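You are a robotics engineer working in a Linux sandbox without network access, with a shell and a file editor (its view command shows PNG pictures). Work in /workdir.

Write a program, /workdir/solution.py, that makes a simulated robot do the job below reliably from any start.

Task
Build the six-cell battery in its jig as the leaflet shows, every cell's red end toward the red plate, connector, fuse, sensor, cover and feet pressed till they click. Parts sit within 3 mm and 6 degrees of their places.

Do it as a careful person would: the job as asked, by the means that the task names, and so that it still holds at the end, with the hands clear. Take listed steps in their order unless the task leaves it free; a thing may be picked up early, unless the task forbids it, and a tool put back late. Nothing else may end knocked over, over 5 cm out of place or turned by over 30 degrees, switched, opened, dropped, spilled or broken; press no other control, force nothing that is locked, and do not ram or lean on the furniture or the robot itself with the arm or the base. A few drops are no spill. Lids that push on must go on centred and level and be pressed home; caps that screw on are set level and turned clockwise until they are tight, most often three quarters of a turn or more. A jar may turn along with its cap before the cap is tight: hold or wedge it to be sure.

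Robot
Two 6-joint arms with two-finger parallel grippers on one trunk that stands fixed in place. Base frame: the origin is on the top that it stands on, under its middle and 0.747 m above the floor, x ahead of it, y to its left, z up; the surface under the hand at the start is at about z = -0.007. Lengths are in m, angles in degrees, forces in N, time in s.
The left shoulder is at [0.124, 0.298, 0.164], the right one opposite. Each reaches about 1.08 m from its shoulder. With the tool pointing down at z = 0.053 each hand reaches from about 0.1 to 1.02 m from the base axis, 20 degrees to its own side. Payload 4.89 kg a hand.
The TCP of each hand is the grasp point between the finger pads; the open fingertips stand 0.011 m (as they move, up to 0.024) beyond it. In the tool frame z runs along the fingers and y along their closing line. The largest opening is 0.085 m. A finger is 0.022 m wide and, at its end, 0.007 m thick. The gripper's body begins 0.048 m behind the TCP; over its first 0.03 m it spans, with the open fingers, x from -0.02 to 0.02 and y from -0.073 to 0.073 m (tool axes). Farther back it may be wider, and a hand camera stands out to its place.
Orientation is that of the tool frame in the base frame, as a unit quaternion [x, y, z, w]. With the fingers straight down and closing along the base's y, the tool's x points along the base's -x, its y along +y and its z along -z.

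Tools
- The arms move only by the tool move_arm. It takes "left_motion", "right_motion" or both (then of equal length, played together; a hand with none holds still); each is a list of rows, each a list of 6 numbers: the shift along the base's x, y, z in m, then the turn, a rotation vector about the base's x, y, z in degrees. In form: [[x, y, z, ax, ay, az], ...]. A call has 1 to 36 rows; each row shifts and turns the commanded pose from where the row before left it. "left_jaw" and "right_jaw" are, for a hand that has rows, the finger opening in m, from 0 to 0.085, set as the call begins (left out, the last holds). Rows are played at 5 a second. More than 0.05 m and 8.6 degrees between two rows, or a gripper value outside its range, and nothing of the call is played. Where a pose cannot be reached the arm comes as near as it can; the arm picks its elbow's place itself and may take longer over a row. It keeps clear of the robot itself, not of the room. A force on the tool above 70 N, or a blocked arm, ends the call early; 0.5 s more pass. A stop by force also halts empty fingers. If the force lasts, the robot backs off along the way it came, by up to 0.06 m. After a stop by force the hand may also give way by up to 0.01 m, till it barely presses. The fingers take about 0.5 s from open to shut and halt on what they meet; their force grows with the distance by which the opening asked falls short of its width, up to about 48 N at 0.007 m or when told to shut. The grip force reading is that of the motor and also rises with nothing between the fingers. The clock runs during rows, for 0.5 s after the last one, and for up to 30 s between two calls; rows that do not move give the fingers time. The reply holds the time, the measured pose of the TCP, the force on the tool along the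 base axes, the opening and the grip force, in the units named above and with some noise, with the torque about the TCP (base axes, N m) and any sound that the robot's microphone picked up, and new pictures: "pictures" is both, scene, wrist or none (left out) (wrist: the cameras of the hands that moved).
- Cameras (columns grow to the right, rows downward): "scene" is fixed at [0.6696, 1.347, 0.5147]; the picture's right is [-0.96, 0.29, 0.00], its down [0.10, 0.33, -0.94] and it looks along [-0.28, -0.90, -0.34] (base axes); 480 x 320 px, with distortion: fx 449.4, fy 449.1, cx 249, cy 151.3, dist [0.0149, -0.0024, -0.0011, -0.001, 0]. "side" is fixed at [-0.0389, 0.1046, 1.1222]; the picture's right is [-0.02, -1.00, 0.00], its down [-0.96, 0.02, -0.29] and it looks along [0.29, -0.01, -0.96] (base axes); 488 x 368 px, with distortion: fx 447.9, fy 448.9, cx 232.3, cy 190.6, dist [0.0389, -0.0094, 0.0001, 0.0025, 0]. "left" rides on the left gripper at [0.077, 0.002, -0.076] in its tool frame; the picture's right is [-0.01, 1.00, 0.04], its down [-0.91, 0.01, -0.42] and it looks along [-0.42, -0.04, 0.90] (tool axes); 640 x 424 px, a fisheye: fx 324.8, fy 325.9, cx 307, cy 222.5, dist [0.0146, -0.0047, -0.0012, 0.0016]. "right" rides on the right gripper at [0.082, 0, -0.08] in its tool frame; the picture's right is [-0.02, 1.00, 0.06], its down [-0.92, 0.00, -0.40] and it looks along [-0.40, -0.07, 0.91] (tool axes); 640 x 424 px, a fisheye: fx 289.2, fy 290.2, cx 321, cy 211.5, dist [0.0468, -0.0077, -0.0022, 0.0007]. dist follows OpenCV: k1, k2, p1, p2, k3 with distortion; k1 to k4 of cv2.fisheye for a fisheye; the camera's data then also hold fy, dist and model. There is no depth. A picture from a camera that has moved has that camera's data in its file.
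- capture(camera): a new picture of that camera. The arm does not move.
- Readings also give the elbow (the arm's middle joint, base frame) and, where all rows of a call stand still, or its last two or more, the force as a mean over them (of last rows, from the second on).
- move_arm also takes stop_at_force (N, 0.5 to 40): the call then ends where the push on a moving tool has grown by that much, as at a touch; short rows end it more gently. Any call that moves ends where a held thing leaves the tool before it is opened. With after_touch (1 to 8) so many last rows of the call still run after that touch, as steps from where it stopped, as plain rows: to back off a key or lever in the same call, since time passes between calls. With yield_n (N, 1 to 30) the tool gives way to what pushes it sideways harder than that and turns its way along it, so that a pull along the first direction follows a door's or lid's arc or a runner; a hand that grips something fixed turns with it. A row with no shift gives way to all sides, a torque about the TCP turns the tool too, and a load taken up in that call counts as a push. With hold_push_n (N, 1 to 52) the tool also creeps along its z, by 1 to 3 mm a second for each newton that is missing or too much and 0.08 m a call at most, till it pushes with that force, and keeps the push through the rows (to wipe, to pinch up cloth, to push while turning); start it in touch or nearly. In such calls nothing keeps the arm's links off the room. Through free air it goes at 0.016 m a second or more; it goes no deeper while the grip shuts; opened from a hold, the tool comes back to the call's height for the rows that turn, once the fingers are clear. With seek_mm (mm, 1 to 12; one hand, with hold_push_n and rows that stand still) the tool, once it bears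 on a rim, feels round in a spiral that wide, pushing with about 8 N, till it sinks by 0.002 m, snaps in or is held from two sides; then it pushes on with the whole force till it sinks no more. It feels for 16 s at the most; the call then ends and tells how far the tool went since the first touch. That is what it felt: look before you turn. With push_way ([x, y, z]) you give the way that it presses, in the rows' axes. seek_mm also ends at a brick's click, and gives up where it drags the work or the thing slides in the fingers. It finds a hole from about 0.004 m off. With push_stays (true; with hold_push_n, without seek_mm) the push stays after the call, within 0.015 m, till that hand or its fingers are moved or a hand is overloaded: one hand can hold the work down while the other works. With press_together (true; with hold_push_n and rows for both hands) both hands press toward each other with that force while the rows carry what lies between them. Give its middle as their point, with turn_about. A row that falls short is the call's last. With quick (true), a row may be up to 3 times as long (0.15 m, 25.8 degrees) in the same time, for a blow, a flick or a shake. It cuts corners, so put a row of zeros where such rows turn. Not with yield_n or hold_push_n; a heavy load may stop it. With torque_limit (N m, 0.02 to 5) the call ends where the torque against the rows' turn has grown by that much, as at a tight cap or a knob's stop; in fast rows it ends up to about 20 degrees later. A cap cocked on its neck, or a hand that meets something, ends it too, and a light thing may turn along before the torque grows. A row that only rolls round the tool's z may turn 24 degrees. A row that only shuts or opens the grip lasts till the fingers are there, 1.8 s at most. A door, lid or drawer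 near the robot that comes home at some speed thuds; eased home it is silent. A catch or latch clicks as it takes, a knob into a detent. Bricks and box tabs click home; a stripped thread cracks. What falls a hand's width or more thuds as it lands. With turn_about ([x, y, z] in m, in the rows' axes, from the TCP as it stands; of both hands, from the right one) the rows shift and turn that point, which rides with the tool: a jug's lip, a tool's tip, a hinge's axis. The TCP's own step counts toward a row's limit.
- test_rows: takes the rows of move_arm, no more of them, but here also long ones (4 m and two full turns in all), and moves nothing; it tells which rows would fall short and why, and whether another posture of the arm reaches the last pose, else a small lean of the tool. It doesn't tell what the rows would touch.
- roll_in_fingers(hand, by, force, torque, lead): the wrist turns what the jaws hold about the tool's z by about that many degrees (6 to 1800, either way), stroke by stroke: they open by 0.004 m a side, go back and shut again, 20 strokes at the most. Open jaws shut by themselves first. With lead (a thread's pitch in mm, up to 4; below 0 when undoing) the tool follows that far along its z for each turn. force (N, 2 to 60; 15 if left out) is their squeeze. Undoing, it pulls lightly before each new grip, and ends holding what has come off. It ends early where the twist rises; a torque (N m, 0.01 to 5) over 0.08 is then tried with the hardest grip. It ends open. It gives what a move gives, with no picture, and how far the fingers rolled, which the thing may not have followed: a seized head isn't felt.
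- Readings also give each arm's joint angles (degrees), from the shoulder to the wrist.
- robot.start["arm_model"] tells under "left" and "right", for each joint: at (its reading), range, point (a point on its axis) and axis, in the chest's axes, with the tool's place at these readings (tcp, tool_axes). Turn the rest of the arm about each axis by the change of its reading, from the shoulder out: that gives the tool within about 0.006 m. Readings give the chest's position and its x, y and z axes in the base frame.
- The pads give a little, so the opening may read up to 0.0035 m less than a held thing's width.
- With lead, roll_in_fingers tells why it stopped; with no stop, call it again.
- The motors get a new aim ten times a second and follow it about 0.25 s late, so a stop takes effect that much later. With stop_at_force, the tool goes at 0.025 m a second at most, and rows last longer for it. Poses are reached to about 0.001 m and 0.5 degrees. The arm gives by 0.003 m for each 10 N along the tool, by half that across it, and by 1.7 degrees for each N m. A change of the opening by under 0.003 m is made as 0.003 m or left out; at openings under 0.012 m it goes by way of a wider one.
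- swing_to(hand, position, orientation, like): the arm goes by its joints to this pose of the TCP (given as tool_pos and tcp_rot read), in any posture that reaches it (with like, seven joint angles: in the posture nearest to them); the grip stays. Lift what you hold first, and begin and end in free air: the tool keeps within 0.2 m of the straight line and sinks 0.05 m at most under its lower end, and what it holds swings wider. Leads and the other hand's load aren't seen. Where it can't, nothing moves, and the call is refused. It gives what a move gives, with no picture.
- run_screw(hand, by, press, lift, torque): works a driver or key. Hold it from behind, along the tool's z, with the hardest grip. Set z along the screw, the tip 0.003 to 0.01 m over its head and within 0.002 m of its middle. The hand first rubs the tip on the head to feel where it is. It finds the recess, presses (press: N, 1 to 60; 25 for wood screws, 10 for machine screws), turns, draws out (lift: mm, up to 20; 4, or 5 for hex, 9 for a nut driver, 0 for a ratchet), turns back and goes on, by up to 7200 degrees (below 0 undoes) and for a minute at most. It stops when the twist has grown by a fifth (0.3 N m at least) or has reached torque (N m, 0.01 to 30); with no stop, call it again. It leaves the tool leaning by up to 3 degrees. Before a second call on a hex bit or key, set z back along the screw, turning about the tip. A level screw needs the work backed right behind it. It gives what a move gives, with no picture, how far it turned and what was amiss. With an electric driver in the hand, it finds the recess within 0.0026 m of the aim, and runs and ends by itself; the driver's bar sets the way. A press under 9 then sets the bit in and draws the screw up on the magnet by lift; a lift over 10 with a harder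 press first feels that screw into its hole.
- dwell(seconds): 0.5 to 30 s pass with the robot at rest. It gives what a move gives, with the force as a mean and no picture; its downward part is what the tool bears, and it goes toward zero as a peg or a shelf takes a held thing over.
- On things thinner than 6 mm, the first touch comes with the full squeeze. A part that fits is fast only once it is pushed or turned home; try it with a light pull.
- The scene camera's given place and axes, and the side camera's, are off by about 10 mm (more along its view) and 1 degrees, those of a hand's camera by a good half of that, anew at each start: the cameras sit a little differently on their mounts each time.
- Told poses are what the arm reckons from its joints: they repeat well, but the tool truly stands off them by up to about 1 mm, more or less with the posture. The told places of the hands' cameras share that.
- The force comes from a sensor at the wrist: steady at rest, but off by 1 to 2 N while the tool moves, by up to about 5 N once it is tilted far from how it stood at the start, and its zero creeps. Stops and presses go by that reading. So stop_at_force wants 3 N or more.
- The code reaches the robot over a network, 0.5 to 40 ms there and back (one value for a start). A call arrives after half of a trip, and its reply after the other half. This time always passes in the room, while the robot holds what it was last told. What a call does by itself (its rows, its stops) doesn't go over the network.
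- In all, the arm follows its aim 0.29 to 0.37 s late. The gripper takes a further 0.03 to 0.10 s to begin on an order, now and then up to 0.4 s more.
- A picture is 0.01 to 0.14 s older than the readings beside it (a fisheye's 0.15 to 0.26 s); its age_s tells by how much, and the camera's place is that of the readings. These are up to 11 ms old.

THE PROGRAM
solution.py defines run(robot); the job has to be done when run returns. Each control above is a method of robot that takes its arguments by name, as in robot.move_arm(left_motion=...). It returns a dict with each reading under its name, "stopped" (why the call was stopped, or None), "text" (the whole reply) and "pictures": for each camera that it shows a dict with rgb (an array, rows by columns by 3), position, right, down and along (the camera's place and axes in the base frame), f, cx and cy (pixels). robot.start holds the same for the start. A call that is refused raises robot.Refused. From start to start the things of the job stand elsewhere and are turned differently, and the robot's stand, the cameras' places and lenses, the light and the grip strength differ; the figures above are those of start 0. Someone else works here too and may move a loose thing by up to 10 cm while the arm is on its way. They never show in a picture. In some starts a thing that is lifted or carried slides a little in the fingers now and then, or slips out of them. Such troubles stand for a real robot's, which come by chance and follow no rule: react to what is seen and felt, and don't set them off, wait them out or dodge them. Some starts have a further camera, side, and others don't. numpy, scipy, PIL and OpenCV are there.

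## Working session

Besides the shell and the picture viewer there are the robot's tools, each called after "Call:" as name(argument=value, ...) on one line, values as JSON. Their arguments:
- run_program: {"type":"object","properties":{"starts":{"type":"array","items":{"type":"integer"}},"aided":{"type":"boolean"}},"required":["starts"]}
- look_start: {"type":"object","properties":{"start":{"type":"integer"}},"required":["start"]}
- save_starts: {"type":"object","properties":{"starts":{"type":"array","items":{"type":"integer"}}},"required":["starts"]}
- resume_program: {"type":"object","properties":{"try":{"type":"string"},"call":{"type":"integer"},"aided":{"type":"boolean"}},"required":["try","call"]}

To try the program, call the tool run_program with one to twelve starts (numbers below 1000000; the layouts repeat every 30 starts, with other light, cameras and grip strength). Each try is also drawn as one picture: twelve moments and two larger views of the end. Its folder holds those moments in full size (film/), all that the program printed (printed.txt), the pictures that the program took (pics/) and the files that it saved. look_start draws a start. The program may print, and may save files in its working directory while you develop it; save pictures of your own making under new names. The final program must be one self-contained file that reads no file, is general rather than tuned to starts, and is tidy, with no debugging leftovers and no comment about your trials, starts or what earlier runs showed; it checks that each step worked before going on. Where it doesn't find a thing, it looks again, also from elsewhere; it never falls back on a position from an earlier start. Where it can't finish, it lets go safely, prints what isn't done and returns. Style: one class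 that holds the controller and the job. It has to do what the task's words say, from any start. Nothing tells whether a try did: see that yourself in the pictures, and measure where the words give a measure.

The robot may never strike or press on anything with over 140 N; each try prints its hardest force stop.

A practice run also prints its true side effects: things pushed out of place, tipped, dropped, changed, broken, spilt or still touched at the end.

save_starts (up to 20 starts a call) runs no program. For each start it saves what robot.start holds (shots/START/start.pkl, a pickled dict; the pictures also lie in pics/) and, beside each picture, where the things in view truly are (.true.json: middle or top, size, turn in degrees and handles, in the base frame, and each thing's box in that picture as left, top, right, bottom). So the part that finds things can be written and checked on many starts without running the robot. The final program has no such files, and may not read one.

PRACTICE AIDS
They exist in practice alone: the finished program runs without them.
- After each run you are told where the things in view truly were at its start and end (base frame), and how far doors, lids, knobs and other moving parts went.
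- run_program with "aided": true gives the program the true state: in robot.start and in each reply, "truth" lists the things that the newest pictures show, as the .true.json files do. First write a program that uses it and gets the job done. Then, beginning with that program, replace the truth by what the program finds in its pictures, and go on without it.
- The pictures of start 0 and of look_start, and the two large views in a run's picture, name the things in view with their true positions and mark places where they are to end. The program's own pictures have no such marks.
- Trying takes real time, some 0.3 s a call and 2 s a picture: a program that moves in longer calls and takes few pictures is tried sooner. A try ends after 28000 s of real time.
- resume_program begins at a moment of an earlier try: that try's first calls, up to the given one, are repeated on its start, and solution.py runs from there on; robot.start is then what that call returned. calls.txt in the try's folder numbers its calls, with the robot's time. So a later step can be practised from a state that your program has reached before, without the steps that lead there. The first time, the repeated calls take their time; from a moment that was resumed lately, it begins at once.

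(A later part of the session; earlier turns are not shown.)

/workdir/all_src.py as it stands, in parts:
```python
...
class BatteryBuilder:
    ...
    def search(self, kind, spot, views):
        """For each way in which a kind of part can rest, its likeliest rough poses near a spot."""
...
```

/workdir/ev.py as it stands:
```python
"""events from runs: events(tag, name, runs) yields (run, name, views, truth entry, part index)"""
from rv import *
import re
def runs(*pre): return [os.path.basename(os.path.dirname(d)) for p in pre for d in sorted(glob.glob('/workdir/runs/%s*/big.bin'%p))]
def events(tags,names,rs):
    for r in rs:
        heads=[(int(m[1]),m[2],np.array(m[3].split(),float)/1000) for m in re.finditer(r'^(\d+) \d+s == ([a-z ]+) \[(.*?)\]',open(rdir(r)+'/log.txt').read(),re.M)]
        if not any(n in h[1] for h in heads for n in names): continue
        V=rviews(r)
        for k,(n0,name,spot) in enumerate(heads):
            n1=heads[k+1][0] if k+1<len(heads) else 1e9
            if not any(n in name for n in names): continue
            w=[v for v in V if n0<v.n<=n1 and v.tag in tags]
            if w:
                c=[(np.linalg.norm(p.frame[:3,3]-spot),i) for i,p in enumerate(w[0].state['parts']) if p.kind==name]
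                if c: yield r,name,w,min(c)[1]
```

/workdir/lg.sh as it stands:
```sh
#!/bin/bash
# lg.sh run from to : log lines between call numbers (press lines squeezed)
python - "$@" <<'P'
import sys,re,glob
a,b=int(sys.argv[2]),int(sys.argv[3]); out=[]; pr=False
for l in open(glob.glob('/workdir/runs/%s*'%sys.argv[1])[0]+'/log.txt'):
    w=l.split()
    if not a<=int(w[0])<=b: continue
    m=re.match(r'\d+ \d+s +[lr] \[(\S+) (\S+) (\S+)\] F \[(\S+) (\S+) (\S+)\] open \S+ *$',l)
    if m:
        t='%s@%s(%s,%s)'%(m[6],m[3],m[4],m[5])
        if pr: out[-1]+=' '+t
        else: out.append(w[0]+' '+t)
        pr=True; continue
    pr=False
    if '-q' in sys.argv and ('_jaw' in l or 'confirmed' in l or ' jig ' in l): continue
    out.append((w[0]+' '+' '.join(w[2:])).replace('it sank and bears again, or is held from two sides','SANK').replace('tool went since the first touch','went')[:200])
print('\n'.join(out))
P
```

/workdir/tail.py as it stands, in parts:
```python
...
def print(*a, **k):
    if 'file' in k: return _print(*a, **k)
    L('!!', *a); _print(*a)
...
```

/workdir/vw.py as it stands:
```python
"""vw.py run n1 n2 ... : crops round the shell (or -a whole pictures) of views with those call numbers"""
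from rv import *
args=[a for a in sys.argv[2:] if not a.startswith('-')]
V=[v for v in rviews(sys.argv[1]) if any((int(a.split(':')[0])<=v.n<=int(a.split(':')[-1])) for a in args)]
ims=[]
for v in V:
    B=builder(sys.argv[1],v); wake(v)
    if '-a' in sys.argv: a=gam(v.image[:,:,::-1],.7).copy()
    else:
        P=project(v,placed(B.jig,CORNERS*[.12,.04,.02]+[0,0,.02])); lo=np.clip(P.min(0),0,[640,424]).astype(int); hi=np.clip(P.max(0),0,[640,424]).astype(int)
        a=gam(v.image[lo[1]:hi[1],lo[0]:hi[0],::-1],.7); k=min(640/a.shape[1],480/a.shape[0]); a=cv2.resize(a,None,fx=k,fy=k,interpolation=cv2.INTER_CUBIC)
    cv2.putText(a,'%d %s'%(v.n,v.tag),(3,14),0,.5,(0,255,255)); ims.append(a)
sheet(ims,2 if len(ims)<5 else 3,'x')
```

Call:
run_program(starts=[60,61,62,63,64,65,66], aided=true)

```text
start 60: the program ran to its end; ended at 1260 s after 1091 calls; force stops 0; side effects: none; picture: runs/020_start60/film.png
truly, at the start (base frame, m): battery shell middle [0.549, 0.39, 0.006], turned 153.0 degrees; minus plate middle [0.433, 0.182, 0.001], turned -5.0 degrees; link plate middle [0.336, 0.498, 0.007], turned -177.0 degrees; link plate middle [0.22, 0.351, 0.001], turned -22.0 degrees; plus plate middle [0.408, 0.55, 0.007], turned -7.0 degrees; battery cell middle [0.186, 0.031, 0.001], turned 56.0 degrees; battery cell middle [0.106, -0.259, 0.001], turned 149.0 degrees; battery cell middle [0.503, -0.368, 0.001], turned 53.0 degrees; battery cell middle [0.328, -0.097, 0.007], turned 44.0 degrees; battery cell middle [0.259, -0.329, 0.007], turned 75.0 degrees; battery cell middle [0.47, -0.072, 0.006], turned 82.0 degrees; protection board middle [0.12, -0.106, 0.001], turned 149.0 degrees; battery connector middle [0.187, 0.151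, -0.004], turned -98.0 degrees; thermal fuse middle [0.495, 0.06, -0.004], turned -139.0 degrees; heat sensor middle [0.168, -0.042, -0.004], turned 91.0 degrees; battery cover middle [0.386, 0.404, 0.005], turned 75.0 degrees
truly, at the end (base frame, m): battery shell middle [0.33, 0.11, 0.011], turned -92.0 degrees; minus plate middle [0.329, 0.211, 0.013], turned 88.0 degrees; plus plate middle [0.321, 0.01, 0.013], turned -93.0 degrees; battery cell middle [0.334, 0.11, 0.013], turned -92.0 degrees; battery cell middle [0.337, 0.177, 0.014], turned -92.0 degrees; battery cell middle [0.311, 0.044, 0.013], turned -92.0 degrees; battery cell middle [0.332, 0.043, 0.013], turned -92.0 degrees; battery cell middle [0.314, 0.112, 0.013], turned -93.0 degrees; battery cell middle [0.317, 0.178, 0.013], turned -92.0 degrees; protection board middle [0.352, 0.151, 0.013], turned 88.0 degrees; battery connector middle [0.35, 0.092, 0.015], turned -93.0 degrees; thermal fuse middle [0.348, 0.064, 0.013], turned -92.0 degrees; heat sensor middle [0.347, 0.043, 0.013], turned -92.0 degrees; battery cover middle [0.33, 0.11, 0.019], turned -92.0 degrees; rubber foot middle [0.346, 0.022, 0.026], turned -68.0 degrees; rubber foot middle [0.354, 0.197, 0.026], turned -127.0 degrees
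The battery is built.

start 61: the program ran to its end; ended at 1352 s after 1134 calls; force stops 0; side effects: none; picture: runs/020_start61/film.png
truly, at the start (base frame, m): battery shell middle [0.267, 0.282, 0.015], turned -92.0 degrees; minus plate middle [0.389, 0.116, 0.008], turned 2.0 degrees; link plate middle [0.231, -0.414, 0.015], turned 163.0 degrees; link plate middle [0.033, 0.139, 0.008], turned 33.0 degrees; plus plate middle [0.14, 0.304, 0.014], turned -126.0 degrees; battery cell middle [0.491, -0.314, 0.009], turned -140.0 degrees; battery cell middle [0.238, -0.347, 0.015], turned 5.0 degrees; battery cell middle [0.512, -0.411, 0.009], turned -76.0 degrees; battery cell middle [0.179, -0.214, 0.015], turned -111.0 degrees; battery cell middle [0.224, -0.478, 0.015], turned 136.0 degrees; battery cell middle [0.369, 0.008, 0.009], turned -95.0 degrees; protection board middle [0.426, -0.538, 0.009], turned 102.0 degrees; battery connector middle [0.129, 0.031, 0.004], turned 150.0 degrees; thermal fuse middle [0.276, -0.201, 0.01], turned 159.0 degrees; heat sensor middle [0.282, -0.246, 0.01], turned 37.0 degrees; battery cover middle [0.38, 0.331, 0.012], turned -69.0 degrees
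truly, at the end (base frame, m): battery shell middle [0.243, -0.017, 0.02], turned -87.0 degrees; minus plate middle [0.231, 0.093, 0.022], turned -87.0 degrees; link plate middle [0.239, -0.054, 0.022], turned 93.0 degrees; link plate middle [0.235, 0.019, 0.022], turned 93.0 degrees; plus plate middle [0.243, -0.128, 0.022], turned -87.0 degrees; battery cell middle [0.222, 0.055, 0.022], turned -87.0 degrees; battery cell middle [0.244, 0.057, 0.022], turned -87.0 degrees; battery cell middle [0.229, -0.092, 0.022], turned -87.0 degrees; battery cell middle [0.252, -0.091, 0.022], turned -87.0 degrees; battery cell middle [0.226, -0.019, 0.022], turned -87.0 degrees; battery cell middle [0.248, -0.018, 0.022], turned -87.0 degrees; protection board middle [0.263, 0.029, 0.022], turned -87.0 degrees; battery connector middle [0.266, -0.035, 0.024], turned -87.0 degrees; thermal fuse middle [0.268, -0.066, 0.023], turned 93.0 degrees; heat sensor middle [0.269, -0.089, 0.022], turned -87.0 degrees; battery cover middle [0.243, -0.017, 0.029], turned -87.0 degrees
minus plate: the left arm stopped short: stopped in row 12 (left hand): the held thing left the tool; the commanded pose is now the measured one
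cell: the right arm stopped short: stopped in row 3 (right hand): the held thing left the tool; the commanded pose is now the measured one
foot: the right arm stopped short: stopped in row 26 (right hand): the held thing left the tool; the commanded pose is now the measured one
The battery is built.

start 62: the program ran to its end; ended at 1318 s after 1150 calls; force stops 0; side effects: none; picture: runs/020_start62/film.png
truly, at the start (base frame, m): battery shell middle [0.432, 0.364, 0.009], turned 52.0 degrees; minus plate middle [0.184, 0.235, 0.002], turned 50.0 degrees; link plate middle [0.34, 0.394, 0.008], turned -145.0 degrees; link plate middle [0.222, 0.158, 0.002], turned 167.0 degrees; plus plate middle [0.249, 0.42, 0.002], turned -36.0 degrees; battery cell middle [0.21, -0.053, 0.002], turned 78.0 degrees; battery cell middle [0.278, -0.09, 0.002], turned -162.0 degrees; battery cell middle [0.435, 0.112, 0.002], turned 135.0 degrees; battery cell middle [0.465, -0.424, 0.002], turned -144.0 degrees; battery cell middle [0.257, -0.369, 0.008], turned -68.0 degrees; battery cell middle [0.385, -0.467, 0.002], turned -115.0 degrees; protection board middle [0.438, -0.028, 0.002], turned 106.0 degrees; battery connector middle [0.297, -0.178, 0.003], turned -2.0 degrees; thermal fuse middle [0.11, -0.108, -0.003], turned -49.0 degrees; heat sensor middle [0.207, -0.456, -0.003], turned -102.0 degrees; battery cover middle [0.318, 0.543, 0.003], turned 170.0 degrees
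truly, at the end (base frame, m): battery shell middle [0.328, 0.061, 0.012], turned -100.0 degrees; minus plate middle [0.341, 0.163, 0.014], turned 80.0 degrees; link plate middle [0.317, 0.028, 0.014], turned 80.0 degrees; link plate middle [0.329, 0.095, 0.014], turned 80.0 degrees; plus plate middle [0.305, -0.04, 0.014], turned -100.0 degrees; battery cell middle [0.321, -0.008, 0.015], turned -100.0 degrees; battery cell middle [0.301, -0.004, 0.015], turned -100.0 degrees; battery cell middle [0.313, 0.063, 0.015], turned -100.0 degrees; battery cell middle [0.346, 0.127, 0.015], turned -100.0 degrees; battery cell middle [0.333, 0.06, 0.015], turned -100.0 degrees; protection board middle [0.356, 0.099, 0.015], turned 80.0 degrees; battery connector middle [0.346, 0.04, 0.017], turned 80.0 degrees; battery cover middle [0.328, 0.061, 0.021], turned -100.0 degrees; rubber foot middle [0.333, -0.031, 0.028], turned 50.0 degrees; rubber foot middle [0.364, 0.146, 0.028], turned 94.0 degrees; leaflet middle [0.622, 0.003, 0.129], turned -99.0 degrees
sensor: there is no free way for the left arm
The battery is built.

start 63: the program ran to its end; ended at 1517 s after 1258 calls; force stops 0; side effects: none; picture: runs/020_start63/film.png
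truly, at the start (base frame, m): battery shell middle [0.402, 0.31, 0.011], turned 72.0 degrees; minus plate middle [0.439, 0.03, 0.004], turned -114.0 degrees; link plate middle [0.293, 0.316, 0.01], turned 75.0 degrees; link plate middle [0.306, 0.161, 0.01], turned 89.0 degrees; plus plate middle [0.219, 0.374, 0.004], turned -66.0 degrees; battery cell middle [0.171, 0.05, 0.004], turned -131.0 degrees; battery cell middle [0.234, -0.163, 0.004], turned -176.0 degrees; battery cell middle [0.373, -0.071, 0.004], turned -60.0 degrees; battery cell middle [0.48, -0.4, 0.004], turned 169.0 degrees; battery cell middle [0.352, -0.546, 0.004], turned -15.0 degrees; battery cell middle [0.086, -0.175, 0.004], turned 97.0 degrees; protection board middle [0.294, -0.386, 0.01], turned -29.0 degrees; battery connector middle [0.349, -0.189, 0.0], turned 65.0 degrees; thermal fuse middle [0.079, -0.009, 0.0], turned 120.0 degrees; heat sensor middle [0.361, -0.302, 0.004], turned -103.0 degrees; battery cover middle [0.483, 0.186, 0.006], turned -112.0 degrees
truly, at the end (base frame, m): battery shell middle [0.266, -0.019, 0.014], turned -104.0 degrees; battery cell middle [0.251, -0.015, 0.016], turned -104.0 degrees; battery cell middle [0.272, -0.02, 0.016], turned -104.0 degrees; battery cell middle [0.267, 0.049, 0.016], turned -104.0 degrees; battery cell middle [0.236, -0.079, 0.016], turned -104.0 degrees; battery cell middle [0.256, -0.084, 0.016], turned -104.0 degrees; battery cell middle [0.288, 0.044, 0.017], turned -104.0 degrees; protection board middle [0.296, 0.017, 0.016], turned -104.0 degrees; battery connector middle [0.282, -0.04, 0.019], turned 76.0 degrees; battery cover middle [0.266, -0.019, 0.022], turned -104.0 degrees; rubber foot middle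 [0.266, -0.108, 0.029], turned 116.0 degrees; rubber foot middle [0.306, 0.061, 0.029], turned -126.0 degrees; leaflet middle [0.553, -0.091, 0.127], turned -104.0 degrees
board: the board didn't go into its seat
fuse: the right arm stopped short: stopped in row 9 (right hand): the held thing left the tool; the commanded pose is now the measured one
cell: the fingers didn't close on the cell
cell: the cell wasn't where it had been seen
The battery is built.

start 64: the program ran to its end; ended at 1663 s after 1414 calls; force stops 0; side effects: none; picture: runs/020_start64/film.png
truly, at the start (base frame, m): battery shell middle [0.483, 0.231, 0.014], turned 71.0 degrees; minus plate middle [0.44, -0.064, 0.007], turned -168.0 degrees; link plate middle [0.125, 0.143, 0.007], turned -149.0 degrees; link plate middle [0.282, 0.023, 0.013], turned -53.0 degrees; plus plate middle [0.124, 0.184, 0.007], turned -88.0 degrees; battery cell middle [0.257, -0.155, 0.008], turned 107.0 degrees; battery cell middle [0.153, -0.368, 0.008], turned 117.0 degrees; battery cell middle [0.442, -0.139, 0.008], turned -170.0 degrees; battery cell middle [0.442, -0.23, 0.008], turned -106.0 degrees; battery cell middle [0.404, -0.425, 0.014], turned 92.0 degrees; battery cell middle [0.271, -0.426, 0.014], turned -141.0 degrees; protection board middle [0.414, -0.593, 0.008], turned 110.0 degrees; battery connector middle [0.18, -0.076, 0.002], turned -2.0 degrees; thermal fuse middle [0.385, -0.538, 0.008], turned 146.0 degrees; heat sensor middle [0.392, -0.588, 0.008], turned 0.0 degrees; battery cover middle [0.371, 0.173, 0.01], turned 76.0 degrees
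truly, at the end (base frame, m): battery shell middle [0.342, -0.155, 0.019], turned -88.0 degrees; minus plate middle [0.333, -0.041, 0.021], turned -88.0 degrees; link plate middle [0.335, -0.117, 0.021], turned -88.0 degrees; link plate middle [0.338, -0.192, 0.021], turned -88.0 degrees; plus plate middle [0.34, -0.268, 0.021], turned 92.0 degrees; battery cell middle [0.349, -0.154, 0.021], turned -88.0 degrees; battery cell middle [0.346, -0.079, 0.021], turned -88.0 degrees; battery cell middle [0.327, -0.231, 0.021], turned -88.0 degrees; battery cell middle [0.325, -0.155, 0.021], turned -88.0 degrees; battery cell middle [0.323, -0.079, 0.021], turned -88.0 degrees; battery cell middle [0.351, -0.23, 0.021], turned -88.0 degrees; protection board middle [0.364, -0.107, 0.021], turned 92.0 degrees; battery connector middle [0.366, -0.173, 0.023], turned -87.0 degrees; thermal fuse middle [0.367, -0.205, 0.022], turned 92.0 degrees; heat sensor middle [0.368, -0.229, 0.021], turned -88.0 degrees; battery cover middle [0.342, -0.155, 0.028], turned -89.0 degrees
link plate: the right arm stopped short: stopped in row 6 (right hand): the held thing left the tool; the commanded pose is now the measured one
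link plate: the link plate wasn't where it had been seen
link plate: the left arm stopped short: stopped in row 2 (left hand): the held thing left the tool; the commanded pose is now the measured one
board: the fingers didn't close on the board
board: the board didn't go into its seat
board: the left arm stopped short: stopped in row 16 (left hand): the held thing left the tool; the commanded pose is now the measured one
board: the left arm stopped short: stopped in row 5 (left hand): the held thing left the tool; the commanded pose is now the measured one
board: the right arm stopped short: stopped in row 2 (right hand): the held thing left the tool; the commanded pose is now the measured one
The battery is built.

start 65: the program ran to its end; ended at 1288 s after 1076 calls; force stops 0; side effects: none; picture: runs/020_start65/film.png
truly, at the start (base frame, m): battery shell middle [0.397, 0.311, 0.011], turned 79.0 degrees; minus plate middle [0.643, 0.278, 0.004], turned -163.0 degrees; link plate middle [0.221, 0.338, 0.004], turned -71.0 degrees; link plate middle [0.45, 0.109, 0.004], turned -67.0 degrees; plus plate middle [0.35, 0.435, 0.01], turned -27.0 degrees; battery cell middle [0.151, -0.038, 0.005], turned 166.0 degrees; battery cell middle [0.109, -0.101, 0.005], turned -74.0 degrees; battery cell middle [0.192, 0.067, 0.005], turned -64.0 degrees; battery cell middle [0.521, -0.293, 0.005], turned -77.0 degrees; battery cell middle [0.369, -0.486, 0.005], turned 16.0 degrees; battery cell middle [0.215, -0.285, 0.011], turned 111.0 degrees; protection board middle [0.355, -0.352, 0.011], turned -15.0 degrees; battery connector middle [0.404, -0.162, 0.006], turned -27.0 degrees; thermal fuse middle [0.28, -0.226, 0.006], turned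 -61.0 degrees; heat sensor middle [0.515, -0.39, 0.0], turned -137.0 degrees; battery cover middle [0.558, 0.378, 0.006], turned 85.0 degrees
truly, at the end (base frame, m): battery shell middle [0.343, 0.058, 0.015], turned -99.0 degrees; minus plate middle [0.355, 0.164, 0.017], turned 81.0 degrees; link plate middle [0.344, 0.094, 0.017], turned -99.0 degrees; link plate middle [0.332, 0.024, 0.017], turned -99.0 degrees; plus plate middle [0.321, -0.047, 0.017], turned -99.0 degrees; battery cell middle [0.338, 0.13, 0.018], turned -99.0 degrees; battery cell middle [0.337, -0.013, 0.018], turned -99.0 degrees; battery cell middle [0.315, -0.01, 0.018], turned -99.0 degrees; battery cell middle [0.327, 0.06, 0.018], turned -99.0 degrees; battery cell middle [0.349, 0.057, 0.018], turned -99.0 degrees; battery cell middle [0.36, 0.128, 0.018], turned -99.0 degrees; protection board middle [0.371, 0.098, 0.018], turned -99.0 degrees; battery connector middle [0.362, 0.037, 0.019], turned -99.0 degrees; thermal fuse middle [0.357, 0.007, 0.018], turned -99.0 degrees; heat sensor middle [0.354, -0.015, 0.018], turned 81.0 degrees; battery cover middle [0.343, 0.058, 0.024], turned -99.0 degrees
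foot: the left arm can't go that way
The battery is built.

start 66: the program ran to its end; ended at 1253 s after 1055 calls; force stops 0; side effects: none; picture: runs/020_start66/film.png
truly, at the start (base frame, m): battery shell middle [0.4, 0.346, 0.014], turned -88.0 degrees; minus plate middle [0.45, 0.111, 0.007], turned 147.0 degrees; link plate middle [0.266, 0.426, 0.007], turned -160.0 degrees; link plate middle [0.179, 0.101, 0.007], turned -84.0 degrees; plus plate middle [0.304, 0.314, 0.013], turned 98.0 degrees; battery cell middle [0.271, -0.081, 0.008], turned -173.0 degrees; battery cell middle [0.164, -0.137, 0.011], turned -36.0 degrees; battery cell middle [0.436, -0.006, 0.008], turned 116.0 degrees; battery cell middle [0.417, -0.483, 0.008], turned 43.0 degrees; battery cell middle [0.337, -0.348, 0.014], turned 80.0 degrees; battery cell middle [0.441, -0.146, 0.014], turned -16.0 degrees; protection board middle [0.45, -0.246, 0.002], turned 73.0 degrees; battery connector middle [0.248, -0.223, 0.009], turned -49.0 degrees; thermal fuse middle [0.256, -0.294, 0.009], turned -111.0 degrees; heat sensor middle [0.156, 0.04, 0.003], turned -18.0 degrees; battery cover middle [0.575, 0.427, 0.011], turned 13.0 degrees
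truly, at the end (base frame, m): battery shell middle [0.328, 0.067, 0.018], turned -101.0 degrees; minus plate middle [0.344, 0.172, 0.02], turned -101.0 degrees; link plate middle [0.33, 0.103, 0.02], turned 79.0 degrees; link plate middle [0.316, 0.034, 0.02], turned 79.0 degrees; plus plate middle [0.303, -0.036, 0.02], turned 79.0 degrees; battery cell middle [0.347, 0.135, 0.021], turned -101.0 degrees; battery cell middle [0.334, 0.066, 0.021], turned -101.0 degrees; battery cell middle [0.32, -0.003, 0.021], turned -101.0 degrees; battery cell middle [0.299, 0.001, 0.021], turned -101.0 degrees; battery cell middle [0.312, 0.07, 0.021], turned -101.0 degrees; battery cell middle [0.326, 0.139, 0.021], turned -101.0 degrees; protection board middle [0.358, 0.106, 0.021], turned -101.0 degrees; battery connector middle [0.346, 0.045, 0.022], turned -101.0 degrees; thermal fuse middle [0.34, 0.016, 0.021], turned 79.0 degrees; heat sensor middle [0.336, -0.005, 0.021], turned -101.0 degrees; battery cover middle [0.328, 0.067, 0.027], turned -101.0 degrees
The battery is built.
```

```bash
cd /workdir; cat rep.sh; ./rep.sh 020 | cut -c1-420
```

```text
#!/bin/bash
# rep.sh RUN : short report of each start of a run
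cd /workdir; for d in runs/$1_*; do python - $d <<'P'
import sys,re
t=open(sys.argv[1]+'/log.txt').read(); f=re.search('FINAL (.*)',t); bad=[]
for e in (f.group(1).split('; ') if f else []):
    v=[float(x) for x in re.search(r'\[(.*?)\]',e).group(1).split()]; y=re.search(r' y(-?\d+) t(\d+)',e); yaw,tilt=(int(y.group(1)),int(y.group(2))) if y else (0,0); n=e[:4]
    if max(map(abs,v))>2 or (n!='foot' and min(abs(yaw),999 if n in('cell','cove') else 180-abs(yaw))>4) or (n!='cell' and tilt>4): bad.append(e if max(map(abs,v))<30 else n)
print(sys.argv[1][5:],t.strip().split('\n')[-1],'snaps',t.count("'snap'"),'seeks',t.count('eek_mm'),'picks',t.count(' plan '),'BAD:' if bad else 'ok','; '.join(bad[:5]))
P
done
020_start60 1090 1260s done wall 1460 cpu 208 snaps 6 seeks 0 picks 22 BAD: foot [0.6 -1.3 15.3] y25 t0
020_start61 1133 1352s done wall 1620 cpu 240 snaps 6 seeks 0 picks 23 ok 
020_start62 1149 1318s done wall 1535 cpu 205 snaps 6 seeks 0 picks 23 ok 
020_start63 1257 1517s done wall 1713 cpu 254 snaps 6 seeks 0 picks 25 ok 
020_start64 1413 1663s done wall 1881 cpu 318 snaps 6 seeks 0 picks 29 ok 
020_start65 1075 1288s done wall 1451 cpu 203 snaps 6 seeks 0 picks 22 ok 
020_start66 1054 1253s done wall 1409 cpu 205 snaps 6 seeks 0 picks 23 ok 
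```

View /workdir/runs/020_start64/film.png

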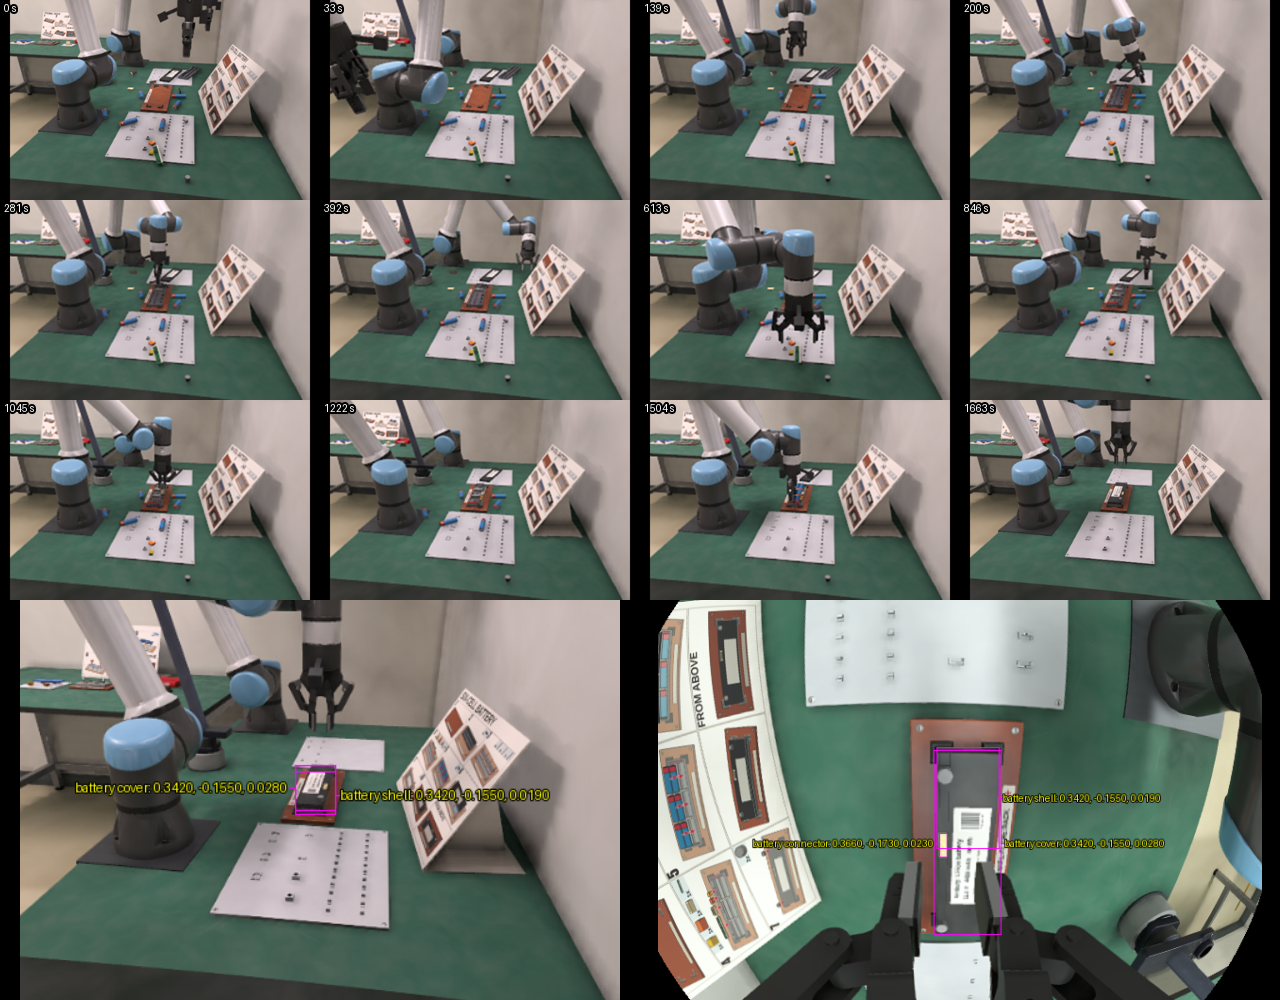

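```bash
cd /workdir; grep -n "!!" runs/020_start6[2-5]/log.txt | cut -c1-130; echo; ./lg.sh 020_start63 $(grep "== board" runs/020_start63/log.txt | head -1 | cut -d' ' -f1) $(grep "== conn" runs/020_start63/log.txt | head -1 | cut -d' ' -f1) -q | cut -c1-150
```

```text
runs/020_start62/log.txt:133:543 673s !! sensor: there is no free way for the left arm
runs/020_start62/log.txt:322:1149 1318s !! The battery is built.
runs/020_start63/log.txt:98:431 535s !! board: the board didn't go into its seat
runs/020_start63/log.txt:158:631 793s !! fuse: the right arm stopped short: stopped in row 9 (right hand): the held thing left the
runs/020_start63/log.txt:257:968 1189s !! cell: the fingers didn't close on the cell
runs/020_start63/log.txt:261:986 1208s !! cell: the cell wasn't where it had been seen
runs/020_start63/log.txt:338:1257 1517s !! The battery is built.
runs/020_start64/log.txt:54:260 318s !! link plate: the right arm stopped short: stopped in row 6 (right hand): the held thing lef
runs/020_start64/log.txt:58:278 342s !! link plate: the link plate wasn't where it had been seen
runs/020_start64/log.txt:69:311 390s !! link plate: the left arm stopped short: stopped in row 2 (left hand): the held thing left 
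runs/020_start64/log.txt:114:474 594s !! board: the fingers didn't close on the board
runs/020_start64/log.txt:154:623 752s !! board: the board didn't go into its seat
runs/020_start64/log.txt:167:665 817s !! board: the left arm stopped short: stopped in row 16 (left hand): the held thing left the
runs/020_start64/log.txt:178:697 855s !! board: the left arm stopped short: stopped in row 5 (left hand): the held thing left the 
runs/020_start64/log.txt:189:730 910s !! board: the right arm stopped short: stopped in row 2 (right hand): the held thing left th
runs/020_start64/log.txt:395:1413 1663s !! The battery is built.
runs/020_start65/log.txt:269:996 1217s !! foot: the left arm can't go that way
runs/020_start65/log.txt:293:1075 1288s !! The battery is built.

317 == board [294.3 -386.7 9.8] wall 627
327 examined up [0 0 1] est-true [0.9 -0.4 -0.2] yaw -180 tilt 0
327 plan right seat 0 w 3/15 tilt 0>0 tip [-20 0 1.4] [295.1 16.1 16.1]
335 lower None err [0.2 0.1 0.2]
344 load [-7.8 0 1.6 -0 0.1 0.8] sup None est-true [3.6 6.9 -1.7] yaw -176 tilt 0
348 lower 6.4 err [0.1 0.6 6.4]
352 lower 6.3 err [0.6 0.4 6.3]
356 lower 6.1 err [0.5 0.5 6.1]
360 lower 6.3 err [0.4 -0.1 6.3]
364 lower 6.3 err [-0.1 0.1 6.3]
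368 lower 6.1 err [0.1 0.2 6.1]
372 lower 6.2 err [0.4 0.3 6.2]
376 lower 6.2 err [1.1 0.4 6.2]
380 lower 6.0 err [0.7 0.2 6]
384 lower 6.1 err [0.5 0.2 6.1]
388 lower 6.3 err [0.7 -0 6.3]
392 lower 6.4 err [-0 0.5 6.4]
397 load [0.5 0 2.8 0 -0.1 0.3] sup None est-true [3.5 7 -4.2] yaw -177 tilt 0
401 lower 3.0 err [0.4 0.3 3]
405 lower 3.1 err [0.7 0.2 3.1]
409 lower 2.9 err [0.5 -0.1 2.9]
413 lower 3.0 err [-0.1 0.5 3]
417 lower 3.3 err [0.8 0.1 3.3]
421 lower 2.8 err [0.7 -0.1 2.8]
425 lower 5.1 err [0.3 0.8 5.1]
429 lower 4.9 err [0.4 0.5 4.9]
431 !! board: the board didn't go into its seat
436 load [-4.9 -0.1 0.6 -0.1 -0 0.2] sup None est-true [10.1 -7.1 -4.4] yaw -177 tilt 2
438 lower -2.8 err [0.9 0.2 -2.8]
447 stock cover [482 185] 0.99; cell [171 50] 1.16; cell [373 -71] 1.06; cell [234 -163] 1.02; cell [85 -175] 0.88; fuse [75 -10] 0.69; senso [361 -30
447 == board [294.7 -386.3 9.8] wall 813
456 examined up [-0 -0 1] est-true [0.6 0.1 -0.2] yaw -0 tilt 0
456 plan left seat 0 w 3/15 tilt 0>0 tip [-8 0 1.4] [295.5 16.2 16.1]
468 lower None err [0.1 -0 0.3]
477 load [0.7 -0.3 -1.8 -0 0.1 -0.6] sup None est-true [-0 1.1 2] yaw 0 tilt 0
481 lower 6.6 err [0.6 0 6.6]
485 lower None err [0.1 -0.3 0.6]
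487 8@41.9(-1,-2)
496 lower -0.7 err [0.6 0.2 -0.7]
500 == connector [349.5 -189 -0.9] wall 879
```

```bash
cd /workdir; cat > t2.py <<'E'
import re,glob,sys,numpy as np
n=0
for f in sorted(glob.glob('runs/0*/log.txt')):
    if f[5:8]<sys.argv[1]: continue
    name=''
    for l in open(f):
        m=re.search(r'== (.*?) \[',l)
        if m: name=m[1]
        if ' plan ' in l: pl=re.search(r'w \S+ tilt \S+',l)[0]
        m=re.search(r'load \[(.*?)\] sup \S+ est-true \[(.*?)\]',l)
        if m:
            n+=1; d,e=(np.array(m[k].split(),float) for k in (1,2))
            if abs(d[0])>2.2 or np.linalg.norm(e[:2])>2.4 or abs(e[2])>2.8: print(f[5:8],f[14:16],l.split()[0],name,pl,'d',d[[0,2,4]],'err %.1f z %.1f'%(np.linalg.norm(e[:2]),e[2]))
print(n)
E
python t2.py 016; cat t_load.py; cat mkload.py
```

```text
016 36 2603 cell w 18/30 tilt 30>30 d [-0.6  1.7 -0.6] err 3.1 z -0.7
016 48 857 fuse w 16/28 tilt 45>45 d [-2.4  2.7 -0.4] err 3.7 z -0.3
017 45 1064 foot w 14/26 tilt 0>0 d [0.  0.7 0. ] err 234.1 z 30.9
017 52 158 minus plate w 5/17 tilt 0>0 d [-8.3 -1.2  0. ] err 294.4 z 40.6
019 52 382 shell w 63/75 tilt 0>0 d [ 4.9 -0.1 -0. ] err 2.9 z -8.3
019 54 1049 foot w 13/25 tilt 0>0 d [0.1 0.4 0.5] err 315.1 z 34.5
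019 54 1097 foot w 13/25 tilt 1>0 d [-0.2 -0.6 -0.3] err 3.3 z 0.2
019 57 587 fuse w 17/29 tilt 30>60 d [-2.5  2.  -1.6] err 0.9 z -2.5
019 59 475 fuse w 16/28 tilt 60>30 d [-2.8  2.2 -0.9] err 1.3 z -0.8
020 60 593 sensor w 11/23 tilt 60>30 d [-2.8  2.  -0.2] err 3.2 z -0.7
020 60 1029 foot w 13/25 tilt 0>0 d [-0.3 -0.4 -0.2] err 132.8 z 39.5
020 63 344 board w 3/15 tilt 0>0 d [-7.8  1.6  0.1] err 7.8 z -1.7
020 63 397 board w 3/15 tilt 0>0 d [ 0.5  2.8 -0.1] err 7.8 z -4.2
020 63 436 board w 3/15 tilt 0>0 d [-4.9  0.6 -0. ] err 12.3 z -4.4
020 64 628 board w 19/31 tilt 0>35 d [ 0.3 -0.5 -0.1] err 2.4 z 3.2
522
from rv import *
half=int(sys.argv[1]); names=os.environ.get('N','').split(','); errs={}; t0=time.time()
for f in sorted(glob.glob('cases/%s*.load'%os.environ.get('R','')))[half::2]:
    r=os.path.basename(f)[:-5]
    for name,v,t in pickle.load(open(f,'rb')):
        if not any(n in name for n in names): continue
        B=builder(r,v); wake(v); B.holds=lambda p:True; out=[]; true=placed(inverse(v.tool),np.array(t['centre']))
        h0=inverse(B.load.grasp); tilt=np.degrees(np.arccos(np.clip((v.tool@h0)[2,2],-1,1)))
        if name!='cell' and abs(tilt-t['tilt'])>11: continue
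        if np.abs(true-h0[:3,3]).max()>.0015: h0[[0,2],3]=true[[0,2]]
        for d in ((0,0,0),(0,0,-3),(5,0,0),(-5,0,0)):
            B.load.held=shifted(h0,np.array(d)*MM); B.sight_load(v); out.append(step_between(shifted(h0,true-h0[:3,3]),B.load.held))
        out=np.array(out); errs.setdefault(name,[]).append(np.abs(out[:,0]))
        if abs(out[0,0])>1.6 or abs(out[1,0])>2.2 or abs(out[0,4])>4 and name!='cell': print(r,v.n,v.tag,name,'x err',out[:,0].round(1),'z',out[:2,2].round(1),'rot',out[:2,4].round(),'tilt',t['tilt'])
print(999,'%.0fs'%(time.time()-t0),' '.join('%s %s/%d'%(n[:5],(np.array(e)>2).sum(0),len(e)) for n,e in errs.items()))
from ev import *
for r in runs(*sys.argv[1:]):
    out=[]
    for v in rviews(r):
        l=v.state['load']
        if l and v.tag in('insert','set_down','hand_over','sight_load','offer'):
            name=v.state['parts'][l.part].kind; t=tnear(v,name,(v.tool@l.held)[:3,3])
            if t and np.linalg.norm(t['centre']-(v.tool@l.held)[:3,3])<.025: out.append((name,v,t))
    pickle.dump(out,open('cases/%s.load'%r,'wb')); print(r,len(out),end='; ')
```

```bash
cd /workdir; ./lg.sh 020_start64 440 630 -q | cut -c1-150 | grep -v "lower [0-9]" ; python vw.py 020_start63 344 477 -a
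```

```text
443 lower None err [-0 0.1 -0.4]
452 lower -1.3 err [-0.1 0.2 -1.3]
456 == board [414.2 -592.2 7.7] wall 819
465 examined up [-0 1 -0.2] est-true [-0.1 0.9 -1.1] yaw 180 tilt 100
465 plan right seat 0 w 19/31 tilt 20>40 tip [40.7 -0.5 0.1] [594.2 144.9 83.3]
473 lower None err [0.1 -0.1 0.5]
474 !! board: the fingers didn't close on the board
477 == board [414.2 -591.9 6.9] wall 846
486 examined up [-0 1 -0.1] est-true [-0 -0.1 -1.1] yaw -180 tilt 100
486 plan right seat 0 w 19/31 tilt 0>35 tip [32.1 -1.9 0.3] [132 152.7 83.3]
494 lower -2.2 err [0.3 -0.4 -2.2]
502 load [0.4 0.1 -1.1 -0 -0.1 -0.1] sup None est-true [-0.3 0.2 -0.9] yaw -180 tilt 66
520 load [0.3 -0 -0.7 -0 -0.1 -0] sup None est-true [1.6 1.4 1.8] yaw -176 tilt 2
573 load [0.5 -0 -1.1 -0 -0.1 0.1] sup None est-true [0.9 1.9 2.1] yaw -176 tilt 0
623 !! board: the board didn't go into its seat
628 load [0.3 -0 -0.5 -0 -0.1 0.1] sup None est-true [1 2.2 3.2] yaw -176 tilt 0
```

View /workdir/v/x.png

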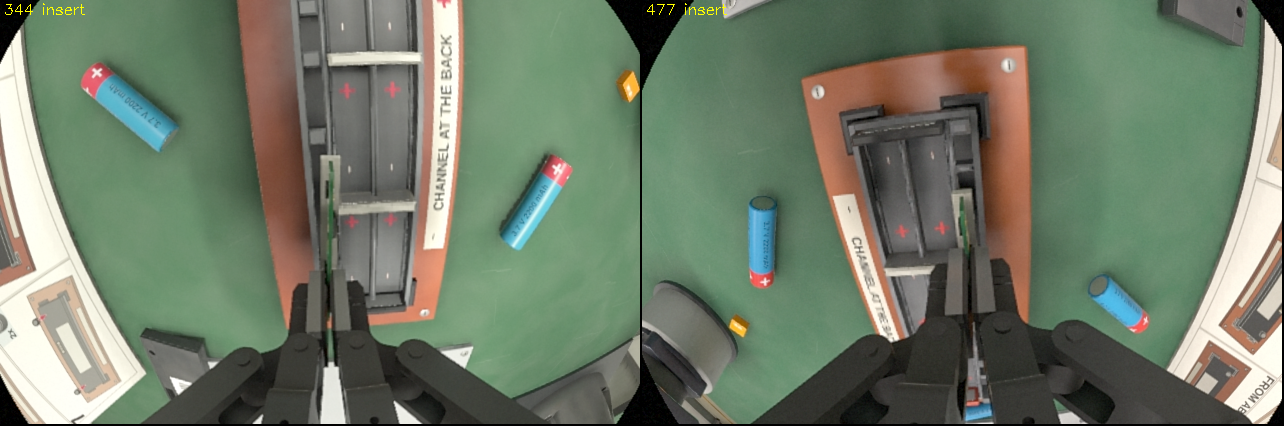

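```bash
cd /workdir; cat > t3.py <<'E'
import re,glob,sys,numpy as np
out=[]
for f in sorted(glob.glob('runs/0*/log.txt')):
    if f[5:8]<'013': continue
    name=''; cur=None
    for l in open(f):
        m=re.search(r'scale (\S+)',l)
        if m: s=float(m[1])
        m=re.search(r'== (.*?) \[',l)
        if m: name=m[1]; cur=None
        if name!='board': continue
        if ' plan ' in l: m=re.search(r'seat (\S+) w (\d+)\S+ tilt (\S+) tip \[(.*?)\]',l); cur=[f[5:8]+f[13:16],m[1],int(m[2]),m[3],(np.array(m[4].split(),float)/s).round()[[0,2]].tolist(),None,[],0]; out.append(cur)
        if not cur: continue
        m=re.search(r'open (\S+)/(\d+)',l)
        if m and int(m[2])>10 and float(m[1])<6 and cur[5] is None: cur[5]=m[1]
        m=re.search(r'load \[(.*?)\] sup \S+ est-true \[(.*?)\] yaw (\S+)',l)
        if m: cur[6].append((int(m[3])+90)%180-90)
        if 'lower' in l: cur[7]+=1
for c in sorted(out,key=lambda c:(c[2],abs(c[4][0]))):
    if c[6]: print(*c)
E
python t3.py
```

```text
013t30 0 2 1>0 [-8.0, 2.0] 2.7 [0] 3
013t35 0 2 0>0 [-8.0, 2.0] 3.2 [1] 3
016t34 0 3 8>0 [-6.0, 1.0] 3.2 [1] 3
020t61 0 3 0>0 [-6.0, 2.0] 3.2 [-1] 3
020t64 0 3 0>0 [-6.0, 2.0] 3.1 [-1] 3
015t34 0 3 9>0 [-7.0, 2.0] 3.2 [-1] 3
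019t52 0 3 6>0 [-7.0, 3.0] 3.2 [-1] 3
015t32 0 3 0>0 [-8.0, 2.0] 2.8 [-1] 3
015t35 0 3 0>0 [-8.0, 1.0] 3.2 [0] 3
015t48 0 3 0>0 [-8.0, 2.0] 2.8 [-1] 3
015t51 0 3 0>0 [-8.0, 2.0] 2.9 [-1] 3
016t32 0 3 0>0 [-8.0, 2.0] 2.8 [-1] 3
016t36 0 3 1>0 [-8.0, 2.0] 3.2 [0] 3
016t48 0 3 0>0 [-8.0, 1.0] 2.8 [0] 4
016t51 0 3 0>0 [-8.0, 1.0] 2.9 [0] 3
017t45 0 3 0>0 [-8.0, 2.0] 3.2 [0] 3
017t46 0 3 6>0 [-8.0, 2.0] 3.2 [-1] 3
017t50 0 3 0>0 [-8.0, 1.0] 3.2 [0] 3
017t53 0 3 0>0 [-8.0, 2.0] 3.3 [0] 3
017t55 0 3 0>0 [-8.0, 1.0] 3.2 [0] 3
019t54 0 3 0>0 [-8.0, 2.0] 3.2 [0] 6
019t57 0 3 7>0 [-8.0, 1.0] 3.2 [0] 3
019t58 0 3 0>0 [-8.0, 2.0] 3.3 [0] 3
020t60 0 3 0>0 [-8.0, 2.0] 2.9 [0] 3
020t62 0 3 0>0 [-8.0, 2.0] 2.7 [-1] 3
020t65 0 3 0>0 [-8.0, 1.0] 3.3 [0] 7
020t63 0 3 0>0 [-9.0, 2.0] 2.9 [0] 4
020t63 0 3 0>0 [-21.0, 2.0] 3.6 [4, 3, 3] 22
015t33 0 3 0>0 [-22.0, 2.0] 3.6 [4] 3
019t59 0 3 0>0 [29.0, 2.0] 3.2 [0] 3
016t33 0 3 0>0 [32.0, 0.0] 2.9 [0] 3
019t56 0 17 0>45 [-30.0, 0.0] 3.1 [0, -1] 3
015t36 0 18 0>55 [30.0, 0.0] 4.0 [-1, 4, 5] 4
020t66 0 18 0>45 [-30.0, 0.0] 3.6 [0, -1] 3
020t64 0 19 0>35 [30.0, 0.0] 4.3 [0, 4, 4, 4] 26
015t33 None 75 23>35 [-0.0, 1.0] None [5, 5] 3
019t56 None 75 20>20 [-0.0, 5.0] None [0] 2
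020t66 None 79 5>5 [-0.0, 2.0] None [0] 2
```

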